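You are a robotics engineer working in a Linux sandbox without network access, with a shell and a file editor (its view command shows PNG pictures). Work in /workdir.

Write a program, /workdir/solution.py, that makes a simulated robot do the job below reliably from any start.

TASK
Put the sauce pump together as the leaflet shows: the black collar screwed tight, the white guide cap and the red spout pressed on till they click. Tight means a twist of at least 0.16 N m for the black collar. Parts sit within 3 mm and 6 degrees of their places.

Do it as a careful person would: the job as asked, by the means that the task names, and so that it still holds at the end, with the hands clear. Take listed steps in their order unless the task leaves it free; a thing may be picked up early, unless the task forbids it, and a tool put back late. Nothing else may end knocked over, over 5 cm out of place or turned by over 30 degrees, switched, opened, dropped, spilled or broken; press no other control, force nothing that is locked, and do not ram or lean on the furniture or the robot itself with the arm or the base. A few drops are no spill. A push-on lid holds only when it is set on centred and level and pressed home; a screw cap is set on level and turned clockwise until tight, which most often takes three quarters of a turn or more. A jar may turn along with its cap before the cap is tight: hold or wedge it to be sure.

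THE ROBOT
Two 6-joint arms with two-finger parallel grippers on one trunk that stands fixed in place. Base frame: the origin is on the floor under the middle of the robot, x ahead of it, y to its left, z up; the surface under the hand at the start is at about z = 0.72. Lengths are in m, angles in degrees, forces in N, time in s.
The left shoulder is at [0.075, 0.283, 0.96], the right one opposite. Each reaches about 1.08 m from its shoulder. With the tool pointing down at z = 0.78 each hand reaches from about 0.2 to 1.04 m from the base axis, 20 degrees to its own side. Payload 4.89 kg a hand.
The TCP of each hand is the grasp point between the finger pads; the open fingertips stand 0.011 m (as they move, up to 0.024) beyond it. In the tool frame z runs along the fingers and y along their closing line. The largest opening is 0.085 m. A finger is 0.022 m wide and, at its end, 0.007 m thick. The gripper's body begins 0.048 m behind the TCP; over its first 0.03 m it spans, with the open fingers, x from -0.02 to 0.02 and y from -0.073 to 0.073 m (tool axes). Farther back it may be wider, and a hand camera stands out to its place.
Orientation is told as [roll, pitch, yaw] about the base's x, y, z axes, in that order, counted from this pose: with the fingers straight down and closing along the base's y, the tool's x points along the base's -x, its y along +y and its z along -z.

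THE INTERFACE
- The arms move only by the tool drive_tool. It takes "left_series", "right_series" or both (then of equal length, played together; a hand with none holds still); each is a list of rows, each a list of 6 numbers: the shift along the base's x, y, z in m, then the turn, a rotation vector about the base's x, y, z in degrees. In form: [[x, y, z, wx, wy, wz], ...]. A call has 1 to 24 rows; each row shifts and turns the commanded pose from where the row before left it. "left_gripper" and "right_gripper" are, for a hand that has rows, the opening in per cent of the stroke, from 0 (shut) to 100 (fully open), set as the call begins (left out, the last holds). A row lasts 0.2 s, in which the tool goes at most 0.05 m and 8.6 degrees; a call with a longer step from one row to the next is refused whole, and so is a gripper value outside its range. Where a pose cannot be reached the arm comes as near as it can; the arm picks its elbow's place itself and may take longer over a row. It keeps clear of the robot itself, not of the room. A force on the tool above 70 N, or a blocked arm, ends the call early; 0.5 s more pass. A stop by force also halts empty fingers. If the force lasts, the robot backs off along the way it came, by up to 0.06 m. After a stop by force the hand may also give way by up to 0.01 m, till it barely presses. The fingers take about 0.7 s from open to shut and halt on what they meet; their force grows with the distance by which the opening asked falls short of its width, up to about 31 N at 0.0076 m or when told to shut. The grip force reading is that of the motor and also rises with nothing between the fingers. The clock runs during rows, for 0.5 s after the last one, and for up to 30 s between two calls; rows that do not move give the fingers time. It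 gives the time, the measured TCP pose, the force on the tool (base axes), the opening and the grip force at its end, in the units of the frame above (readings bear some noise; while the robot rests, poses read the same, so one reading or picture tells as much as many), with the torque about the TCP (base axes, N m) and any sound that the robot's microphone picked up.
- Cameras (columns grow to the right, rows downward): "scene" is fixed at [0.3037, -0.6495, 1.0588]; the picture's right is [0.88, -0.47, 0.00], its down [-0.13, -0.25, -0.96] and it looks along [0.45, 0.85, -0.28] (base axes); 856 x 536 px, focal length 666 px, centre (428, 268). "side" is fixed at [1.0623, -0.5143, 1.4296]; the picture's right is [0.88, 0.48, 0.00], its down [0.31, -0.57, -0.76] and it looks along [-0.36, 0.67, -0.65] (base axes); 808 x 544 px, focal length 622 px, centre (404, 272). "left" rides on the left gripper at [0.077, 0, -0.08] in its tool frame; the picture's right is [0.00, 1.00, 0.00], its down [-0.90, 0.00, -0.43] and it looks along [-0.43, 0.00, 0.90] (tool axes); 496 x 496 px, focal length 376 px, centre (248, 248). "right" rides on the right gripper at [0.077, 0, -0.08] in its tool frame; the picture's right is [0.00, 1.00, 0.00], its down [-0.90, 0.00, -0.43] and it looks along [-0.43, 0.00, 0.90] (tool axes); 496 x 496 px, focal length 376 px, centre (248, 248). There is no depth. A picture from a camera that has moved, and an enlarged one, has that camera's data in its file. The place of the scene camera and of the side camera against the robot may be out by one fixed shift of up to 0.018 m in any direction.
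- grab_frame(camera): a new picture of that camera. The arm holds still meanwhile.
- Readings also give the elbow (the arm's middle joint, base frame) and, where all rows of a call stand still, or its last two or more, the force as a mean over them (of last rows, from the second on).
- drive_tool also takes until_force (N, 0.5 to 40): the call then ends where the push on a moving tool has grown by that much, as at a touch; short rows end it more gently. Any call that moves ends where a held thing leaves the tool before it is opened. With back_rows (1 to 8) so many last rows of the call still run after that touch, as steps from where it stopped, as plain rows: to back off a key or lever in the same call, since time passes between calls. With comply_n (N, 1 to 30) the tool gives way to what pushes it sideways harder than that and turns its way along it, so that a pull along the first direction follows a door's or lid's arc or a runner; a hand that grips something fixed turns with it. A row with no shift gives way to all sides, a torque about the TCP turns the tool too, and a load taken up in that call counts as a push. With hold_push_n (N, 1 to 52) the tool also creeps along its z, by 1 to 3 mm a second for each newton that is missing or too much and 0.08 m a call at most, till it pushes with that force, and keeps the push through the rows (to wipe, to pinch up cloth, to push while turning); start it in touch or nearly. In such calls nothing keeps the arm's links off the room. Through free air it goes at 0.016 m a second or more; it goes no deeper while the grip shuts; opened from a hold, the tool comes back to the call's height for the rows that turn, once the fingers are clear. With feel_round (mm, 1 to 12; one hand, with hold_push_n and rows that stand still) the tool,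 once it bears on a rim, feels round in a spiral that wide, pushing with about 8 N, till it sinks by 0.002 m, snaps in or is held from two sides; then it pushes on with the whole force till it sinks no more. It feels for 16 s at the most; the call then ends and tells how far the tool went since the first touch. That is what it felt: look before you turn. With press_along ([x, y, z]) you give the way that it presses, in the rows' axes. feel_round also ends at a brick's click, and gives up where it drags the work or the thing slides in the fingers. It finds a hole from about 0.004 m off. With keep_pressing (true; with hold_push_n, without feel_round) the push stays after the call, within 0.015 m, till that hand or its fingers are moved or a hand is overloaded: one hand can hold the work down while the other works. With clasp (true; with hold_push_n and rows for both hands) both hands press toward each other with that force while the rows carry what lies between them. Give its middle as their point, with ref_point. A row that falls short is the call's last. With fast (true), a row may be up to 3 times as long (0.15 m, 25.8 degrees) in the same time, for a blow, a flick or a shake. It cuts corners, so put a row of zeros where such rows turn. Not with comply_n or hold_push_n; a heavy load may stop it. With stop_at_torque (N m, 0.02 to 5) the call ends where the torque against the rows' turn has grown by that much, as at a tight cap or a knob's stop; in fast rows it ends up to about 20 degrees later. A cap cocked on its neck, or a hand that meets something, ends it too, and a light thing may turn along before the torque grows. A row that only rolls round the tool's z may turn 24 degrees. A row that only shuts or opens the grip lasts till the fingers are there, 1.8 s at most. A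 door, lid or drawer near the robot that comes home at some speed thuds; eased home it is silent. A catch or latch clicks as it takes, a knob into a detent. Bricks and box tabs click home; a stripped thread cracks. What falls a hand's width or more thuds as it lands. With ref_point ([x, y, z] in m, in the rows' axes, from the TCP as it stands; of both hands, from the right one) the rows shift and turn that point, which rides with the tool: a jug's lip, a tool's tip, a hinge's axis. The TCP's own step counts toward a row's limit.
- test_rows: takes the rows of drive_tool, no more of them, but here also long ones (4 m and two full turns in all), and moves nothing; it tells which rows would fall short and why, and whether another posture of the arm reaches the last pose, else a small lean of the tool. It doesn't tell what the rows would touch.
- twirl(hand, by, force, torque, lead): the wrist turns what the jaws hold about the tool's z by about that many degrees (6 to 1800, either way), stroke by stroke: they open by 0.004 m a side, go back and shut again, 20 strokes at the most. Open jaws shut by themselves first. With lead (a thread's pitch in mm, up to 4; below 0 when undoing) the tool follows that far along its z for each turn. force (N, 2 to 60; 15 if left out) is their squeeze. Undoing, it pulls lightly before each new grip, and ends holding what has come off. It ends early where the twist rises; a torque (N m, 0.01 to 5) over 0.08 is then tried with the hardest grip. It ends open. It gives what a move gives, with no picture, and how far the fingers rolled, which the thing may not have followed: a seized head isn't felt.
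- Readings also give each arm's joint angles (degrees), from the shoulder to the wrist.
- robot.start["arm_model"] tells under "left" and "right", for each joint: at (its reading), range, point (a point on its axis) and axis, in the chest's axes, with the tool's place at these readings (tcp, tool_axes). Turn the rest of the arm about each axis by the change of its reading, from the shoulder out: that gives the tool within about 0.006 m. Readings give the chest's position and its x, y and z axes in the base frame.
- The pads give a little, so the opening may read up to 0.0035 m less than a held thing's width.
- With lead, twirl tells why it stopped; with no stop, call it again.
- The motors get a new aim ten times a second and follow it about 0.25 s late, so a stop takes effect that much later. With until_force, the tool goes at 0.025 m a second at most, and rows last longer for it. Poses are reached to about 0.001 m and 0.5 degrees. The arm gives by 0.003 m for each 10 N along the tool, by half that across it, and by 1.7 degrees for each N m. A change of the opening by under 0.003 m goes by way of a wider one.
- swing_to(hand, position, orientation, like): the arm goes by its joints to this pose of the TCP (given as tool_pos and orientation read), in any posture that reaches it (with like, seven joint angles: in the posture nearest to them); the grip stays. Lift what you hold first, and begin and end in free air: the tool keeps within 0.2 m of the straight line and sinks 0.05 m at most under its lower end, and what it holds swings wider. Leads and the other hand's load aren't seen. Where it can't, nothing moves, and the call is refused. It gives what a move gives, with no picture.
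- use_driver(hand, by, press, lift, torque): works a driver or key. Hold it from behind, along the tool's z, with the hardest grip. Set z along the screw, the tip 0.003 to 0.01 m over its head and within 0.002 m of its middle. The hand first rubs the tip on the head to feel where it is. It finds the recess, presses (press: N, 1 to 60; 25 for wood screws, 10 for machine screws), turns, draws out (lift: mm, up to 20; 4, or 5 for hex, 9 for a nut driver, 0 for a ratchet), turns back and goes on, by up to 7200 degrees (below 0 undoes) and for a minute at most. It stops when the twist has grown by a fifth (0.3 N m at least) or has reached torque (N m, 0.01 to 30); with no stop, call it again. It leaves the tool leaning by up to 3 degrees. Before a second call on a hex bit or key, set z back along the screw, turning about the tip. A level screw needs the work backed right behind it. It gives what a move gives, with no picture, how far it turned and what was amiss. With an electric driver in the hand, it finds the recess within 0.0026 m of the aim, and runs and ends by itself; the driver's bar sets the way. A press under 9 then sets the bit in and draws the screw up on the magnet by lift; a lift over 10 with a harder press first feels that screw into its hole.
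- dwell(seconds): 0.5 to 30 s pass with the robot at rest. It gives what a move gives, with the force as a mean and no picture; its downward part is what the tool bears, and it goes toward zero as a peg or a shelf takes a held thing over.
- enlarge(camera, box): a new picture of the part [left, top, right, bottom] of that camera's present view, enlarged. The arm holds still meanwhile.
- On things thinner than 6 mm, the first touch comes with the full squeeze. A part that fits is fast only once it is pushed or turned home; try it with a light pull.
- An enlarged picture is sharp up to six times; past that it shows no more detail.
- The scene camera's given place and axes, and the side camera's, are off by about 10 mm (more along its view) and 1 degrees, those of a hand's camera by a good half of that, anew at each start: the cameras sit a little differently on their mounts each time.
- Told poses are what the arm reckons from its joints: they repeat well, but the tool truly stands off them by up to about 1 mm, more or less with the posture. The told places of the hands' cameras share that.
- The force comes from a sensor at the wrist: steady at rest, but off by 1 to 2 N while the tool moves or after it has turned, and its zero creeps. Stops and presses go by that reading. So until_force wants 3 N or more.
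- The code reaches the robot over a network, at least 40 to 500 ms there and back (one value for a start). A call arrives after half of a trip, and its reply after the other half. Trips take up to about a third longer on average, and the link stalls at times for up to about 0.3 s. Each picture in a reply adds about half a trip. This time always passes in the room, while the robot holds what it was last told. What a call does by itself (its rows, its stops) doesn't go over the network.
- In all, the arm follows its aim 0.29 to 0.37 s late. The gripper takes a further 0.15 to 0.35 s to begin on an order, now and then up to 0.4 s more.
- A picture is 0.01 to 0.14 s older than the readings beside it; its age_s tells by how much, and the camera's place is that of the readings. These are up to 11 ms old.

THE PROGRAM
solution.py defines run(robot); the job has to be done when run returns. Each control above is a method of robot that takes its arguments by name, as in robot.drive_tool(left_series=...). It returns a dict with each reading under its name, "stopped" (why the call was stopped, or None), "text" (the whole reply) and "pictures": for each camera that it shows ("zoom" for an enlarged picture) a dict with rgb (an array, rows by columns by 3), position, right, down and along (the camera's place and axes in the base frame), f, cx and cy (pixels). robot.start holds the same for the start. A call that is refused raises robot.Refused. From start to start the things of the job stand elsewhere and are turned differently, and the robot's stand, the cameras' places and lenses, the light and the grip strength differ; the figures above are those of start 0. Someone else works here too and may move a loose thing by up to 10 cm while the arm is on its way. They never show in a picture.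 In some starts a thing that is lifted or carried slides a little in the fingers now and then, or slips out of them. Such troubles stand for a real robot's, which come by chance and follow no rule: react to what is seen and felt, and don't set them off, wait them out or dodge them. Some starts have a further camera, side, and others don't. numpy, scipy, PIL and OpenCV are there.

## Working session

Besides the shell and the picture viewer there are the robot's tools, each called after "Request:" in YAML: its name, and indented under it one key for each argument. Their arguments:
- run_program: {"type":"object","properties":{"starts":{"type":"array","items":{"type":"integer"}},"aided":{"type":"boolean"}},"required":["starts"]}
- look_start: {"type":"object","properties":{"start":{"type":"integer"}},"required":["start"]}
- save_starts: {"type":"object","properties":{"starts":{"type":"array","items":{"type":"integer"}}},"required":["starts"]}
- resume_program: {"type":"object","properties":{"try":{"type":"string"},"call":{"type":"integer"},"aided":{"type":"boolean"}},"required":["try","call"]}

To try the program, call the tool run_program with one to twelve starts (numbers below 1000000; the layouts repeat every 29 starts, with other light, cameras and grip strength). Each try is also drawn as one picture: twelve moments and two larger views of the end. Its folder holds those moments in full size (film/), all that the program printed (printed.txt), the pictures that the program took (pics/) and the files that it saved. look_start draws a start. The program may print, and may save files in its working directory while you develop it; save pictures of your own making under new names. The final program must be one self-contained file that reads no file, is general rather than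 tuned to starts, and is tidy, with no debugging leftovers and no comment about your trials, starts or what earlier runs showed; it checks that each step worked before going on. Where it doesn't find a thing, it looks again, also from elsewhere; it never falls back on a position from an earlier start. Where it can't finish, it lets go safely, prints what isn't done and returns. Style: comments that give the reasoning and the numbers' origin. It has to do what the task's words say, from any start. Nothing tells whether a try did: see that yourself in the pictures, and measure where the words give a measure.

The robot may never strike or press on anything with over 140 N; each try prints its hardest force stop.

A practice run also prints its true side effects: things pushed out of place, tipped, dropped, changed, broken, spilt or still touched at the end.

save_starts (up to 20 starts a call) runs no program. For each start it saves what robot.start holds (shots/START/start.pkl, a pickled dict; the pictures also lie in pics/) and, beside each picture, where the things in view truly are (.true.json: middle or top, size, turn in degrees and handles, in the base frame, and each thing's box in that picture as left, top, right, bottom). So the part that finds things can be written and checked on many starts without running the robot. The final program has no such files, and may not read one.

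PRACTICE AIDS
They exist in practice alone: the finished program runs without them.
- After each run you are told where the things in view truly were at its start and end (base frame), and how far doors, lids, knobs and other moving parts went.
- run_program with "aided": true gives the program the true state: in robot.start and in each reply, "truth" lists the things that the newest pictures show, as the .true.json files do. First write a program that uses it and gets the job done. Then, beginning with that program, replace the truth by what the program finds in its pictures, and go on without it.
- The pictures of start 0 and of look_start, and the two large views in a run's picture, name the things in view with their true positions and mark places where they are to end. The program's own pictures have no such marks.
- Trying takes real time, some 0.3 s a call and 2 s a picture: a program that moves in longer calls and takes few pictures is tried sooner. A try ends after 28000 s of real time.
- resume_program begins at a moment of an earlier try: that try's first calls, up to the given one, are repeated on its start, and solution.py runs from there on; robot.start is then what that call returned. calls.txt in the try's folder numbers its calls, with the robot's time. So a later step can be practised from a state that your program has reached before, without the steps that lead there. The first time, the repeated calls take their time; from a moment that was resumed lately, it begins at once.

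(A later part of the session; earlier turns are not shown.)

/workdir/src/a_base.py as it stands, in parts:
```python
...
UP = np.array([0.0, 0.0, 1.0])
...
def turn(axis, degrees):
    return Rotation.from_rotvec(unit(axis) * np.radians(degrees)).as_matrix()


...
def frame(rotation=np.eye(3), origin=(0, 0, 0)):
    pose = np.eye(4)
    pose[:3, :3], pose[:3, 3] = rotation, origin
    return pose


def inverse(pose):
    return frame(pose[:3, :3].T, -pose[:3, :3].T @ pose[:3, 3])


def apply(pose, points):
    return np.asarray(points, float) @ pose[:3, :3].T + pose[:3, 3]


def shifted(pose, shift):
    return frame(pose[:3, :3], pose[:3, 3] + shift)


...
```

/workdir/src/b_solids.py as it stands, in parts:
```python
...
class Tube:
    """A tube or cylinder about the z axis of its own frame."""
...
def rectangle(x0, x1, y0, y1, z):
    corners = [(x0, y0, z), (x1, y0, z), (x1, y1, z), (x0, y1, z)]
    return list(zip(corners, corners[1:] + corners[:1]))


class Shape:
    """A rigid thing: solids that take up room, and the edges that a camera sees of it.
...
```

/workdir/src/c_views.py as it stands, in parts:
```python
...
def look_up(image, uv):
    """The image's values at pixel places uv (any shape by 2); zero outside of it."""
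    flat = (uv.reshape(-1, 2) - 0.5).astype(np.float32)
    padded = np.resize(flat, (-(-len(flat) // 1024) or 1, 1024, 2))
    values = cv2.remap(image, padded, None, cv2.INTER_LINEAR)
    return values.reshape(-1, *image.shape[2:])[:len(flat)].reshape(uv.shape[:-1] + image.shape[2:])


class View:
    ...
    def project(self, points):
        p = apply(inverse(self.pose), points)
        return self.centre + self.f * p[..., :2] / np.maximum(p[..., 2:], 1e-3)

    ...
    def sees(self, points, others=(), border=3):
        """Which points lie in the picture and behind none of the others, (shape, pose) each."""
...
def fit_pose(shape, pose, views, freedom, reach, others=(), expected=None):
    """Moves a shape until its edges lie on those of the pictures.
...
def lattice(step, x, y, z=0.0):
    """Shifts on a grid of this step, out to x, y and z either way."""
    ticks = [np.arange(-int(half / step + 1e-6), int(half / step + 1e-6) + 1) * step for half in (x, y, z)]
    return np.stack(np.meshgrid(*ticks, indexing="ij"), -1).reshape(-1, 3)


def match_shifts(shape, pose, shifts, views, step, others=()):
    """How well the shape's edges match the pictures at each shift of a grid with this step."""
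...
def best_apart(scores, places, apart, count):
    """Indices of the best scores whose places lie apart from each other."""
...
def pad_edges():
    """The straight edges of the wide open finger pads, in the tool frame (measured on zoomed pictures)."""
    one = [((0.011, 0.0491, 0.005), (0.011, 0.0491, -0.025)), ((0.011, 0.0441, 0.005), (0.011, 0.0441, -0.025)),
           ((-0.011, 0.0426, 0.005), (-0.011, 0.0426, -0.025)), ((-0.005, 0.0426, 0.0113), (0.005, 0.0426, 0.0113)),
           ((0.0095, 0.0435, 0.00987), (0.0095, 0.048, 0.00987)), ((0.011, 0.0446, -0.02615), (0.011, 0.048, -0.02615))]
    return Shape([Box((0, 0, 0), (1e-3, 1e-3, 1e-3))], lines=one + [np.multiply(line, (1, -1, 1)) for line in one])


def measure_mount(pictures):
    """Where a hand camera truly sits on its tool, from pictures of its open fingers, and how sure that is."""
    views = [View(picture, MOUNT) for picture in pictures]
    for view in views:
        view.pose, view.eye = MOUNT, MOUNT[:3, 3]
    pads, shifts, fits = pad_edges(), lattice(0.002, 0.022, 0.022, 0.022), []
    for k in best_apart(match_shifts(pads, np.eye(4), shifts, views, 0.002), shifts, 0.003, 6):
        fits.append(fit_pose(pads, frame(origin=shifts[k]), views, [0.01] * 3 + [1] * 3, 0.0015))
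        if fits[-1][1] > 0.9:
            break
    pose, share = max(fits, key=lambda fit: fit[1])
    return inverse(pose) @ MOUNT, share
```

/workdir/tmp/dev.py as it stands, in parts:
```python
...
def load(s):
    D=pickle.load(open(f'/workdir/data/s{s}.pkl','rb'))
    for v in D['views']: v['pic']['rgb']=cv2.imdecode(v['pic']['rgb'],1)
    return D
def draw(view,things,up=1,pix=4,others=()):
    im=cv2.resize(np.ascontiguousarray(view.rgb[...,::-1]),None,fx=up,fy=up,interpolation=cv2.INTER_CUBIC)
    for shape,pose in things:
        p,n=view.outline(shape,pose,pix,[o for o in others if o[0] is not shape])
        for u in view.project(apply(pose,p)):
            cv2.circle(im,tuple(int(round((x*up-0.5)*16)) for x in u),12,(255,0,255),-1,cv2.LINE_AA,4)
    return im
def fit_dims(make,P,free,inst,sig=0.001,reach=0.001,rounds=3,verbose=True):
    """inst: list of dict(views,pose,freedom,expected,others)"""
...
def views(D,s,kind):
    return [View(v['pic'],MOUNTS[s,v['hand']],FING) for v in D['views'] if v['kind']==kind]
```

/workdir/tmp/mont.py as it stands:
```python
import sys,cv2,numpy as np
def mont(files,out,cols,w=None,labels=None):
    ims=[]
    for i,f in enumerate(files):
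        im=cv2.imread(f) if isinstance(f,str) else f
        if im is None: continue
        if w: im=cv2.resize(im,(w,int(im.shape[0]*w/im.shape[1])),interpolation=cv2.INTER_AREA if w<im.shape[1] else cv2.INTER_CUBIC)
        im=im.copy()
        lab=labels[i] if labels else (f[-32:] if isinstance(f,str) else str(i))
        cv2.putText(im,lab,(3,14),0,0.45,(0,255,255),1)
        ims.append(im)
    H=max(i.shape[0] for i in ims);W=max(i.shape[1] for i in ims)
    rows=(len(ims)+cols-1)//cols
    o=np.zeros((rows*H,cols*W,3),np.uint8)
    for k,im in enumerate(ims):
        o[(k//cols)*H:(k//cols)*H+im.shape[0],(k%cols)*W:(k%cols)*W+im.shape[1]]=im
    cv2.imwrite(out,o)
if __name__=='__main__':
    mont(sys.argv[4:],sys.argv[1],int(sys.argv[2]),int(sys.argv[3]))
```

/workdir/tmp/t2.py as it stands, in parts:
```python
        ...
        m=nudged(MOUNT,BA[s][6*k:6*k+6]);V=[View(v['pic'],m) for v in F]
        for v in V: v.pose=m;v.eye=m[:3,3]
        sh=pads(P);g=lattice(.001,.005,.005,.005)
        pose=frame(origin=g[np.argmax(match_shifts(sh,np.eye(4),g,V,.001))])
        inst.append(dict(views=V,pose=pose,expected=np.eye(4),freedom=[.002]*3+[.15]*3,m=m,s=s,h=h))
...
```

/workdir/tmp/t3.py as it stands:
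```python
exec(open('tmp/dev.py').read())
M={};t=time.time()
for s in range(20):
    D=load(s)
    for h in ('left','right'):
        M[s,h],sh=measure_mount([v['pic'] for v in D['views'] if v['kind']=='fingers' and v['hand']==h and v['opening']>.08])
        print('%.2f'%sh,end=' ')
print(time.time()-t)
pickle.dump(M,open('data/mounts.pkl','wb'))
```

View /workdir/tmp/m1.png

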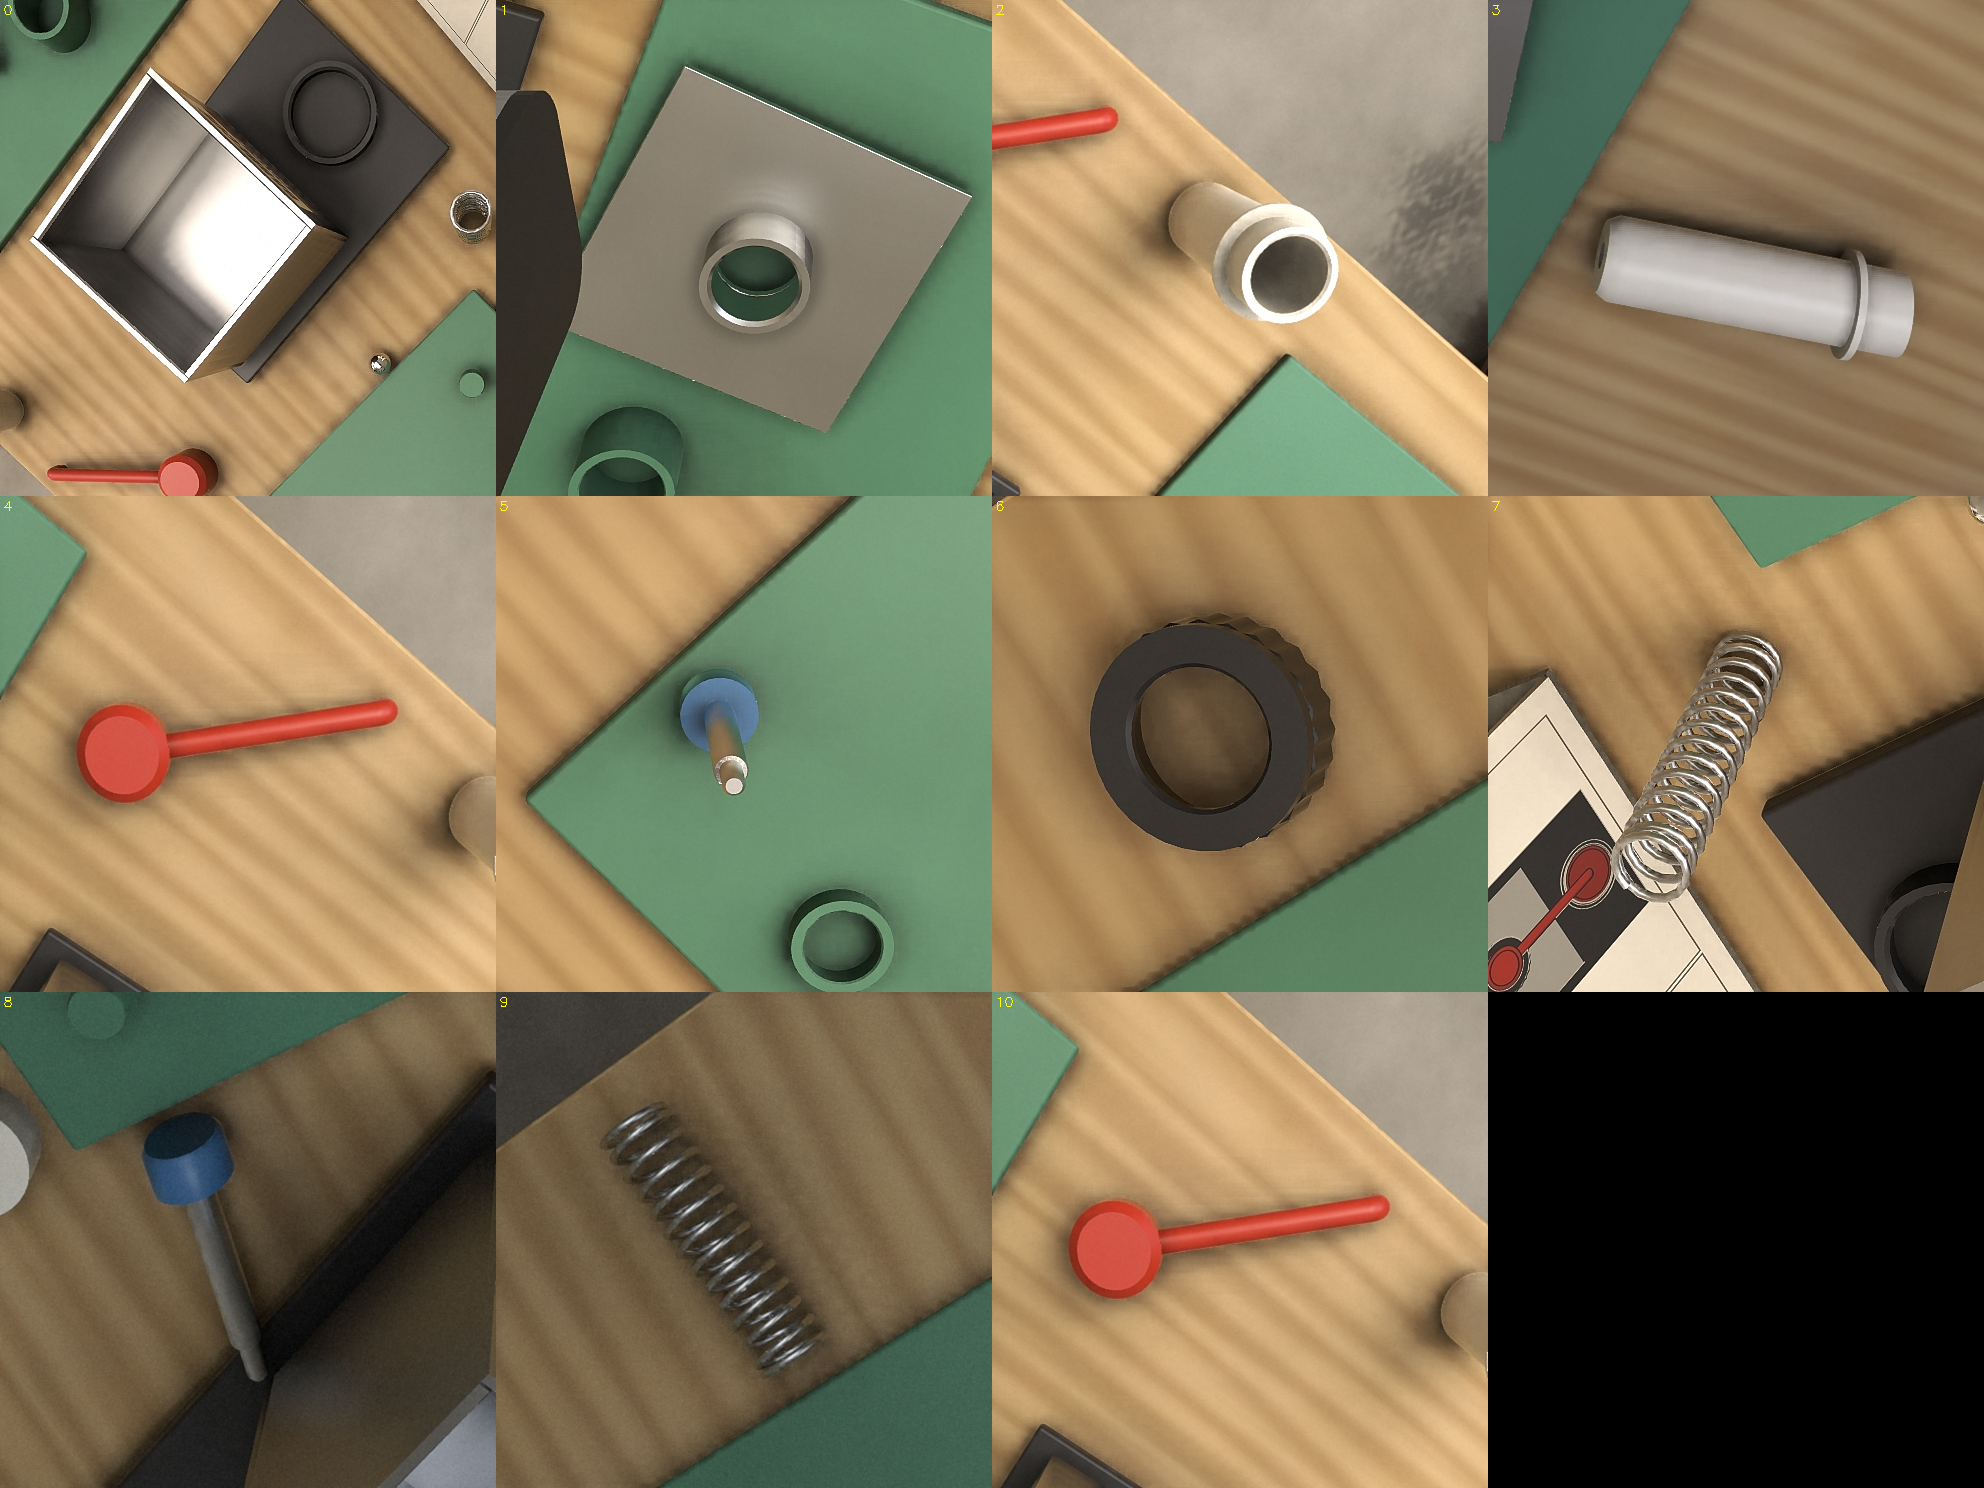

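```bash
cd /workdir; python3 - <<'E'
s=open('src/c_views.py').read()
s=s.replace('''    pads, shifts, fits = pad_edges(), lattice(0.002, 0.022, 0.022, 0.022), []
    for k in best_apart(match_shifts(pads, np.eye(4), shifts, views, 0.002), shifts, 0.003, 6):
        fits.append(fit_pose(pads, frame(origin=shifts[k]), views, [0.01] * 3 + [1] * 3, 0.0015))
''','''    pads, shifts, fits = pad_edges(), lattice(0.002, 0.022, 0.022, 0.022), []
    for k in best_apart(match_shifts(pads, np.eye(4), shifts, views, 0.002), shifts, 0.003, 12):
        near = shifts[k] + lattice(0.0005, 0.002, 0.002, 0.002)
        start = frame(origin=near[np.argmax(match_shifts(pads, np.eye(4), near, views, 0.0005))])
        fits.append(fit_pose(pads, start, views, [0.01] * 3 + [1] * 3, 0.001))
''')
open('src/c_views.py','w').write(s)
E
python3 tmp/t3.py
cat > tmp/t5.py <<'E'
exec(open('tmp/dev.py').read())
def annulus(P):
    c=[(P['R'],P['h']),(P['rc'],P['h']),(P['r'],P['h']-P['c']),(P['Rb'],0)]
    return Shape([Tube(P['R'],0,P['h']-P['c'],P['r']),Tube(P['R'],0,P['h'],P['rc'])],c,rods=[(np.array([0,0,0]),np.array([0,0,P['h']]),P['R'])])
def cup(P): return Shape([Tube(P['R'],0,P['h'],P['r']),Tube(P['R'],0,P['f'])],[(P['R'],P['h']),(P['r'],P['h']),(P['Rb'],0),(P['r'],P['f'])],rods=[(np.zeros(3),UP*P['h'],P['R'])])
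def lid(P):
    a=P['a'];return Shape([Box((-a,-a,P['z']-.002),(a,a,P['z'])),Tube(P['R'],P['z'],P['h']-P['c'],P['r']),Tube(P['R'],P['z'],P['h'],P['rc'])],[(P['R'],P['h']),(P['rc'],P['h']),(P['r'],P['h']-P['c']),(P['R'],P['z'])],rectangle(-a,a,-a,a,P['z']),[(UP*P['z'],UP*P['h'],P['R'])])
def barrel(P): return Shape([Tube(P['R'],.003,P['h']-.001,P['r']),Tube(P['R'],.003,P['h'],P['rc']),Tube(P['F'],P['f0'],P['f1'],.015)],[(P['R'],P['h']),(P['rc'],P['h']),(P['r'],P['h']-.001),(P['F'],P['f1']),(P['F'],P['f0']),(P['R'],P['zb']),(P['R'],P['f1'])],rods=[(UP*.004,UP*.1,P['R']),(UP*P['f1'],UP*P['h'],P['R'])])
def piston(P): return Shape([Tube(P['R'],P['zb'],P['hh']),Tube(P['r'],0,P['s']),Tube(P['t'],0,P['h']-.001)],[(P['R'],P['hh']),(P['R'],P['zb']),(P['r'],P['hh']),(P['r'],P['s']),(P['tt'],P['h'])],rods=[(UP*P['zb'],UP*P['hh'],P['R']),(UP*P['hh'],UP*P['s'],P['r']),(UP*P['s'],UP*(P['h']-.001),P['t'])])
def spout(P): return Shape([Tube(P['R'],0,P['hc']),Tube(P['rt'],0,P['h']),Box((.02,-.0035,.011),(.11,.0035,.014))],[(P['R'],P['hc']),(P['R'],0),(P['rt'],P['h'])],rods=[(UP*0,UP*P['hc'],P['R']),(np.array([.02,0,P['z0']]),np.array([.108,0,P['z1']]),P['r'])])
def pot(P):
    a,b,h=P['a'],P['b'],P['h']
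    walls=[Box((-a,s*b,0),(a,s*a,h)) for s in(-1,1)]+[Box((s*b,-a,0),(s*a,a,h)) for s in(-1,1)]
    return Shape(walls+[Box((P['x0'],-P['w'],0),(P['x1'],P['w'],P['t'])),Tube(P['R'],0,P['hs'],P['r'],frame(origin=(P['xs'],0,0)))],[(P['R'],P['hs'],(P['xs'],0)),(P['r'],P['hs'],(P['xs'],0))],rectangle(-a,a,-a,a,h)+rectangle(-b,b,-b,b,h)+rectangle(P['x0'],P['x1'],-P['w'],P['w'],P['t'])+[((x,y,.01),(x,y,h)) for x in(-a,a) for y in(-a,a)])
def ball(P): return Shape([Tube(.005,.002,.014)],ball=(UP*.008,P['R']))
J={'black collar':(annulus,dict(R=.026,Rb=.0268,h=.018,rc=.0178,r=.0168,c=.001)),
'white guide cap':(annulus,dict(R=.0195,Rb=.0195,h=.013,rc=.0068,r=.0055,c=.0012)),
'yellow portion ring':(annulus,dict(R=.012,Rb=.012,h=.014,rc=.0065,r=.0055,c=.001)),
'drip cup':(cup,dict(R=.0255,Rb=.0255,r=.0228,h=.03,f=.003)),
'square pot lid':(lid,dict(a=.062,z=.011,R=.0205,h=.029,rc=.0185,r=.0168,c=.0015)),
'pump barrel':(barrel,dict(R=.016,r=.013,rc=.014,h=.126,F=.0205,f0=.104,f1=.107,zb=.004)),
'blue piston':(piston,dict(R=.0125,hh=.014,zb=.002,r=.005,s=.07,t=.0035,tt=.0025,h=.083)),
'red spout':(spout,dict(R=.019,hc=.024,rt=.0155,h=.027,z0=.016,z1=.012,r=.005)),
'sauce pot':(pot,dict(a=.06,b=.057,h=.105,x0=-.072,x1=.144,w=.072,t=.008,R=.030,r=.027,hs=.014,xs=.105)),
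'valve ball':(ball,dict(R=.008))}
DS={s:load(s) for s in range(20)};ims=[];OUT={}
for n in sys.argv[1:] or J:
    n=[k for k in J if n in k][0]
    make,P=J[n];inst=[]
    for s,D in DS.items():
        t=D['truth'][n];V=views(D,s,n)
        if t['tilt'] or not V: continue
        R=turn(UP,t['yaw']-(90 if n in('sauce pot','red spout') else 0));off={'sauce pot':.036,'red spout':.049}.get(n,0)
        e=frame(R,np.r_[t['centre'][:2],t['foot_top_z'][0]]-R[:,0]*off)
        g=lattice(.001,.004,.004);p=shifted(e,g[np.argmax(match_shifts(make(P),e,g,V,.001))])
        inst.append(dict(views=V,pose=p,expected=e,freedom=[.003,.003,.0002,.1,.1,1],s=s))
    print(n,len(inst))
    P=fit_dims(make,P,list(P),inst,reach=.0015,rounds=5,verbose=False);OUT[n]=P
    print({k:round(float(v)*1000,2) for k,v in P.items()})
    E=np.array([(I['pose']-I['expected'])[:3,3]*1000 for I in inst]);El=np.array([(inverse(I['expected'])@I['pose'])[:3,3]*1000 for I in inst])
    print('  err',E.mean(0),E.std(0),'local',El.mean(0),'share',np.percentile([I['share'] for I in inst],[0,25,50]))
    I=sorted(inst,key=lambda I:-I['share'])[2];ims.append(draw(I['views'][0],[(make(P),I['pose'])]))
mont(ims,'tmp/m1.png',4)
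E
python3 tmp/t5.py
```

```text
0.98 0.96 0.96 0.95 0.98 0.96 0.98 0.97 0.98 0.97 0.98 0.98 0.97 0.96 0.97 0.97 0.97 0.95 0.95 0.98 0.98 0.96 0.96 0.96 0.96 0.98 0.97 0.97 0.97 0.97 0.97 0.99 0.98 0.98 0.97 0.96 0.98 0.95 0.98 0.97 55.337780714035034
black collar 15
{'R': 26.19, 'Rb': 26.41, 'h': 17.65, 'rc': 17.48, 'r': 16.63, 'c': 1.32}
  err [ 0.05 -0.14  0.01] [1.05 0.62 0.09] local [-0.01 -0.02  0.01] share [0.4  0.54 0.58]
white guide cap 17
{'R': 19.52, 'Rb': 19.53, 'h': 12.78, 'rc': 7.0, 'r': 5.41, 'c': 1.7}
  err [ 0.12 -0.27  0.01] [1.27 1.2  0.1 ] local [-0.67 -0.32  0.01] share [0.4  0.55 0.61]
yellow portion ring 20
{'R': 12.01, 'Rb': 11.98, 'h': 13.86, 'rc': 6.48, 'r': 5.48, 'c': 1.03}
  err [-0.   -0.39 -0.  ] [1.14 0.74 0.06] local [ 0.12  0.3  -0.  ] share [0.45 0.52 0.62]
drip cup 14
{'R': 25.5, 'Rb': 25.27, 'r': 22.37, 'h': 28.9, 'f': 3.07}
  err [0.28 0.06 0.02] [1.18 0.75 0.1 ] local [0.06 0.01 0.02] share [0.5  0.57 0.63]
square pot lid 18
{'a': 61.92, 'z': 10.52, 'R': 20.91, 'h': 29.0, 'rc': 17.77, 'r': 16.67, 'c': 2.43}
  err [ 0.4   0.13 -0.01] [0.84 0.68 0.14] local [ 0.05 -0.18 -0.01] share [0.49 0.66 0.86]
pump barrel 18
{'R': 16.04, 'r': 12.85, 'rc': 13.3, 'h': 125.53, 'F': 20.58, 'f0': 104.18, 'f1': 104.79, 'zb': 4.4}
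  err [ 0.11 -0.13 -0.  ] [0.7  0.72 0.06] local [-0.24  0.29 -0.  ] share [0.48 0.62 0.73]
blue piston 19
{'R': 12.5, 'hh': 13.59, 'zb': 1.87, 'r': 4.93, 's': 70.09, 't': 3.26, 'tt': 2.31, 'h': 82.69}
  err [ 0.38 -0.39  0.  ] [0.84 0.76 0.05] local [-0.11  0.15  0.  ] share [0.41 0.6  0.72]
red spout 14
{'R': 18.91, 'hc': 22.52, 'rt': 15.03, 'h': 26.89, 'z0': 16.34, 'z1': 15.55, 'r': 4.72}
  err [-0.09 -0.32 -0.  ] [1.02 1.1  0.03] local [-0.2   0.22 -0.  ] share [0.57 0.71 0.8 ]
sauce pot 17
{'a': 60.2, 'b': 57.05, 'h': 104.14, 'x0': -71.5, 'x1': 144.78, 'w': 72.25, 't': 6.81, 'R': 30.19, 'r': 27.05, 'hs': 12.57, 'xs': 104.98}
  err [ 1.02 -0.8  -0.01] [2.56 1.96 0.07] local [-3.09 -0.18 -0.01] share [0.55 0.68 0.73]
valve ball 19
{'R': 7.8}
  err [ 0.21 -0.42 -0.01] [1.35 0.87 0.01] local [ 0.16  0.35 -0.01] share [0.34 0.38 0.43]
```

View /workdir/tmp/m1.png

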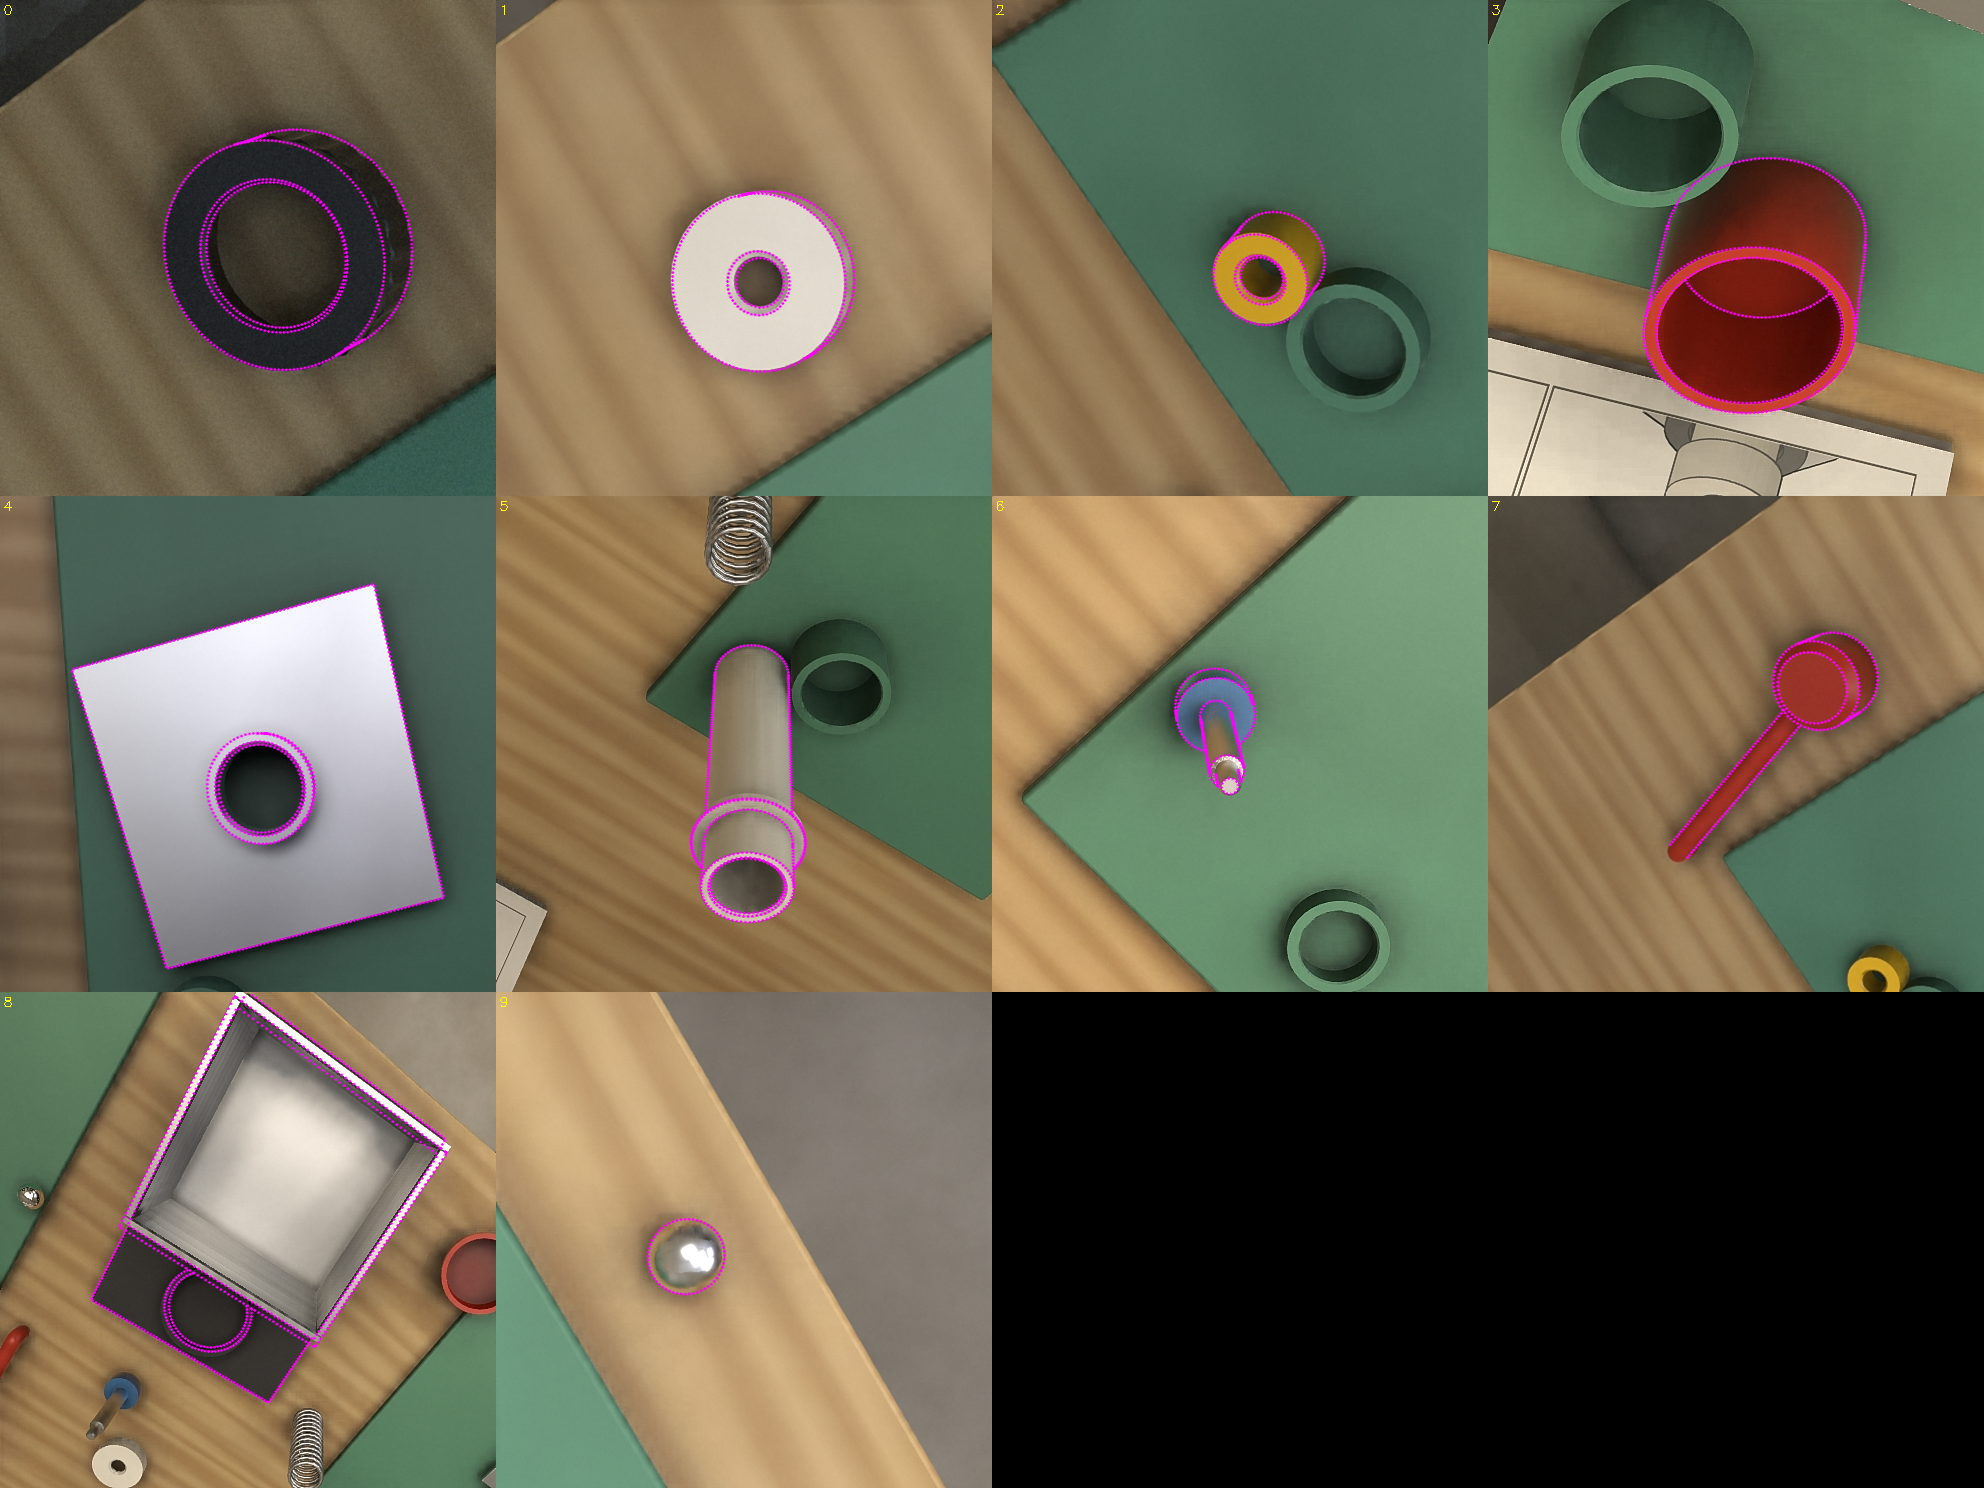

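```bash
cd /workdir; python3 - <<'E'
s=open('tmp/t5.py').read()
s=s.replace("""        g=lattice(.001,.004,.004);p=shifted(e,g[np.argmax(match_shifts(make(P),e,g,V,.001))])
        inst.append(dict(views=V,pose=p,expected=e,freedom=[.003,.003,.0002,.1,.1,1],s=s))""",
"""        for v in V:
            g=lattice(.0005,.004,.004);p=shifted(e,g[np.argmax(match_shifts(make(P),e,g,[v],.0005))])
            inst.append(dict(views=[v],pose=p,expected=e,freedom=[.003,.003,.001,.1,.1,1],s=s))""")
s=s.replace("'sauce pot':.036","'sauce pot':.042").replace("x0=-.072,x1=.144","x0=-.066,x1=.15").replace("xs=.105","xs=.109").replace("reach=.0015,rounds=5","reach=.001,rounds=5")
s=s.replace("f0=.104,f1=.107","f0=.102,f1=.105").replace("hc=.024,rt=.0155,h=.027,z0=.016,z1=.012","hc=.023,rt=.015,h=.027,z0=.016,z1=.014")
open('tmp/t5.py','w').write(s)
E
python3 tmp/t5.py; python3 - <<'E'
import cv2
im=cv2.imread('/workdir/tmp/m1.png');cv2.imwrite('/workdir/tmp/m2.png',cv2.resize(im[992:,:496],None,fx=1.6,fy=1.6))
E
```

```text
black collar 36
{'R': 26.2, 'Rb': 26.66, 'h': 17.08, 'rc': 17.53, 'r': 16.53, 'c': 1.02}
  err [ 0.37 -0.19 -0.09] [1.27 0.87 0.34] local [ 0.02  0.05 -0.09] share [0.68 0.78 0.8 ]
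white guide cap 41
{'R': 19.52, 'Rb': 19.48, 'h': 12.99, 'rc': 7.03, 'r': 5.42, 'c': 1.58}
  err [ 0.07 -0.23  0.02] [1.13 1.06 0.33] local [-0.37 -0.26  0.02] share [0.66 0.85 0.89]
yellow portion ring 53
{'R': 12.01, 'Rb': 11.95, 'h': 13.95, 'rc': 6.52, 'r': 5.47, 'c': 1.03}
  err [-0.03 -0.28  0.06] [1.19 0.93 0.16] local [0.07 0.21 0.06] share [0.8  0.86 0.89]
drip cup 28
{'R': 25.52, 'Rb': 25.4, 'r': 22.39, 'h': 28.56, 'f': 2.71}
  err [0.41 0.05 0.07] [1.15 0.84 0.55] local [0.13 0.09 0.07] share [0.53 0.89 0.9 ]
square pot lid 31
{'a': 61.91, 'z': 10.61, 'R': 20.91, 'h': 29.15, 'rc': 17.79, 'r': 16.61, 'c': 2.33}
  err [ 0.14  0.13 -0.01] [0.81 0.7  0.38] local [ 0.11 -0.25 -0.01] share [0.82 0.87 0.89]
pump barrel 30
{'R': 16.05, 'r': 12.83, 'rc': 13.58, 'h': 125.55, 'F': 20.57, 'f0': 101.67, 'f1': 104.5, 'zb': 4.55}
  err [-0.1  -0.02 -0.04] [0.93 0.75 0.18] local [-0.17  0.22 -0.04] share [0.71 0.75 0.78]
blue piston 39
{'R': 12.52, 'hh': 13.75, 'zb': 1.97, 'r': 4.94, 's': 70.33, 't': 3.26, 'tt': 2.33, 'h': 82.81}
  err [ 0.03 -0.27  0.03] [1.   0.78 0.11] local [-0.14  0.28  0.03] share [0.42 0.8  0.82]
red spout 25
{'R': 18.89, 'hc': 22.71, 'rt': 15.0, 'h': 26.98, 'z0': 16.01, 'z1': 14.6, 'r': 4.71}
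  err [-0.28 -0.26 -0.  ] [0.97 0.96 0.14] local [-0.16  0.22 -0.  ] share [0.78 0.86 0.89]
sauce pot 22
{'a': 60.01, 'b': 56.84, 'h': 105.18, 'x0': -66.79, 'x1': 148.3, 'w': 72.05, 't': 7.73, 'R': 30.37, 'r': 27.0, 'hs': 12.77, 'xs': 108.88}
  err [-0.59  0.66 -0.1 ] [1.39 1.22 0.46] local [ 1.79  0.   -0.1 ] share [0.76 0.81 0.84]
valve ball 51
{'R': 7.93}
  err [ 0.07 -0.16 -0.01] [1.17 0.89 0.07] local [ 0.21  0.32 -0.01] share [0.34 0.62 0.7 ]
```

View /workdir/tmp/m2.png

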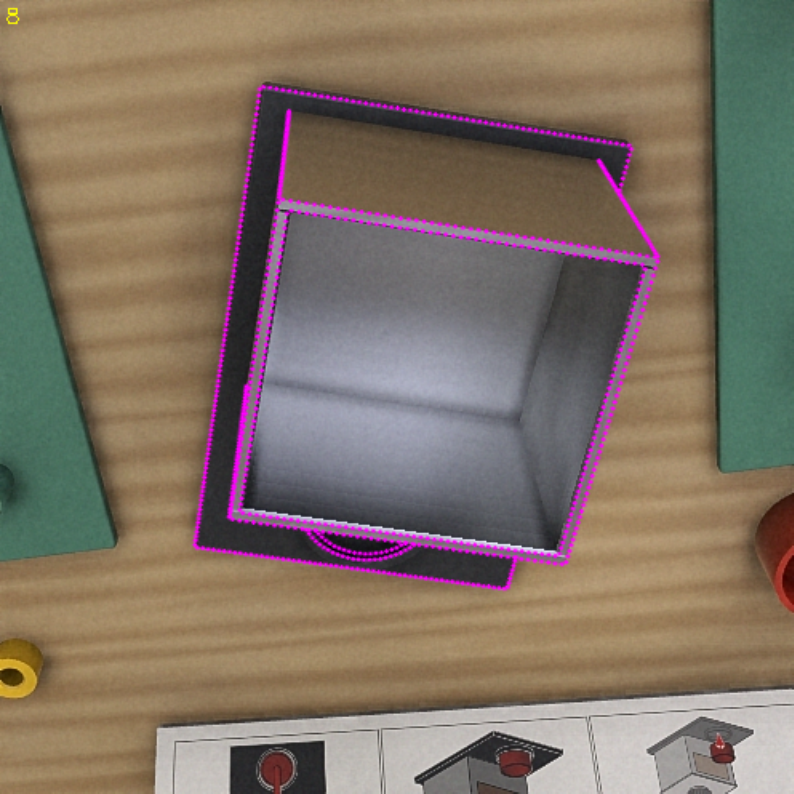

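```bash
cd /workdir
cat > tmp/t6.py <<'E'
exec(open('tmp/dev.py').read())
def rect(v,pose,hx,hy,z,res=.0006):
    X,Y=np.meshgrid(np.arange(-hx,hx,res)+res/2,np.arange(-hy,hy,res)+res/2)
    P=apply(pose,np.dstack([X,Y,0*X+z]));uv=v.project(P)
    return np.ascontiguousarray(look_up(v.rgb,uv)[...,::-1])
ims=[];lab=[]
for n,ss in(('pump parts board',(3,9,12,18)),('pot lid board',(2,4,5,11))):
  for s in ss:
    D=load(s);t=D['truth'][n];pose=frame(turn(UP,t['yaw']),np.r_[t['centre'][:2],.72])
    V=views(D,s,'survey');c=apply(pose,lattice(.05,.1,.15))
    v=max(V,key=lambda v:v.sees(c).mean()-np.linalg.norm(v.eye[:2]-pose[:2,3])*.5)
    im=rect(v,pose,.13,.17,.008,.0008)
    for k in np.arange(-.15,.151,.05):
        u=int((k+.13)/.0008);cv2.line(im,(u,0),(u,6),(0,255,255));u=int((k+.17)/.0008);cv2.line(im,(0,u),(6,u),(0,255,255))
    ims.append(im);lab.append(f'{s} eye {apply(inverse(pose),v.eye)}')
mont(ims,'tmp/m1.png',4,labels=lab)
for s in (0,3,5): print(load(s)['truth']['leaflet'])
ims=[]
for s in (2,16,3,8):
    for v in views(load(s),s,'return spring')[:2]: ims.append(v.rgb[...,::-1])
mont(ims,'tmp/m2.png',4)
E
python3 tmp/t6.py
```

```text
{'name': 'leaflet', 'centre': [1.12, 0.223, 0.853], 'size': [0.42, 0.193, 0.265], 'yaw': -94.0, 'tilt': 0, 'foot_top_z': [0.72, 0.985]}
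{'name': 'leaflet', 'centre': [1.086, 0.31, 0.853], 'size': [0.42, 0.193, 0.265], 'yaw': -87.0, 'tilt': 0, 'foot_top_z': [0.72, 0.985]}
{'name': 'leaflet', 'centre': [0.989, -0.09, 0.853], 'size': [0.42, 0.193, 0.265], 'yaw': -135.0, 'tilt': 0, 'foot_top_z': [0.72, 0.985]}
```

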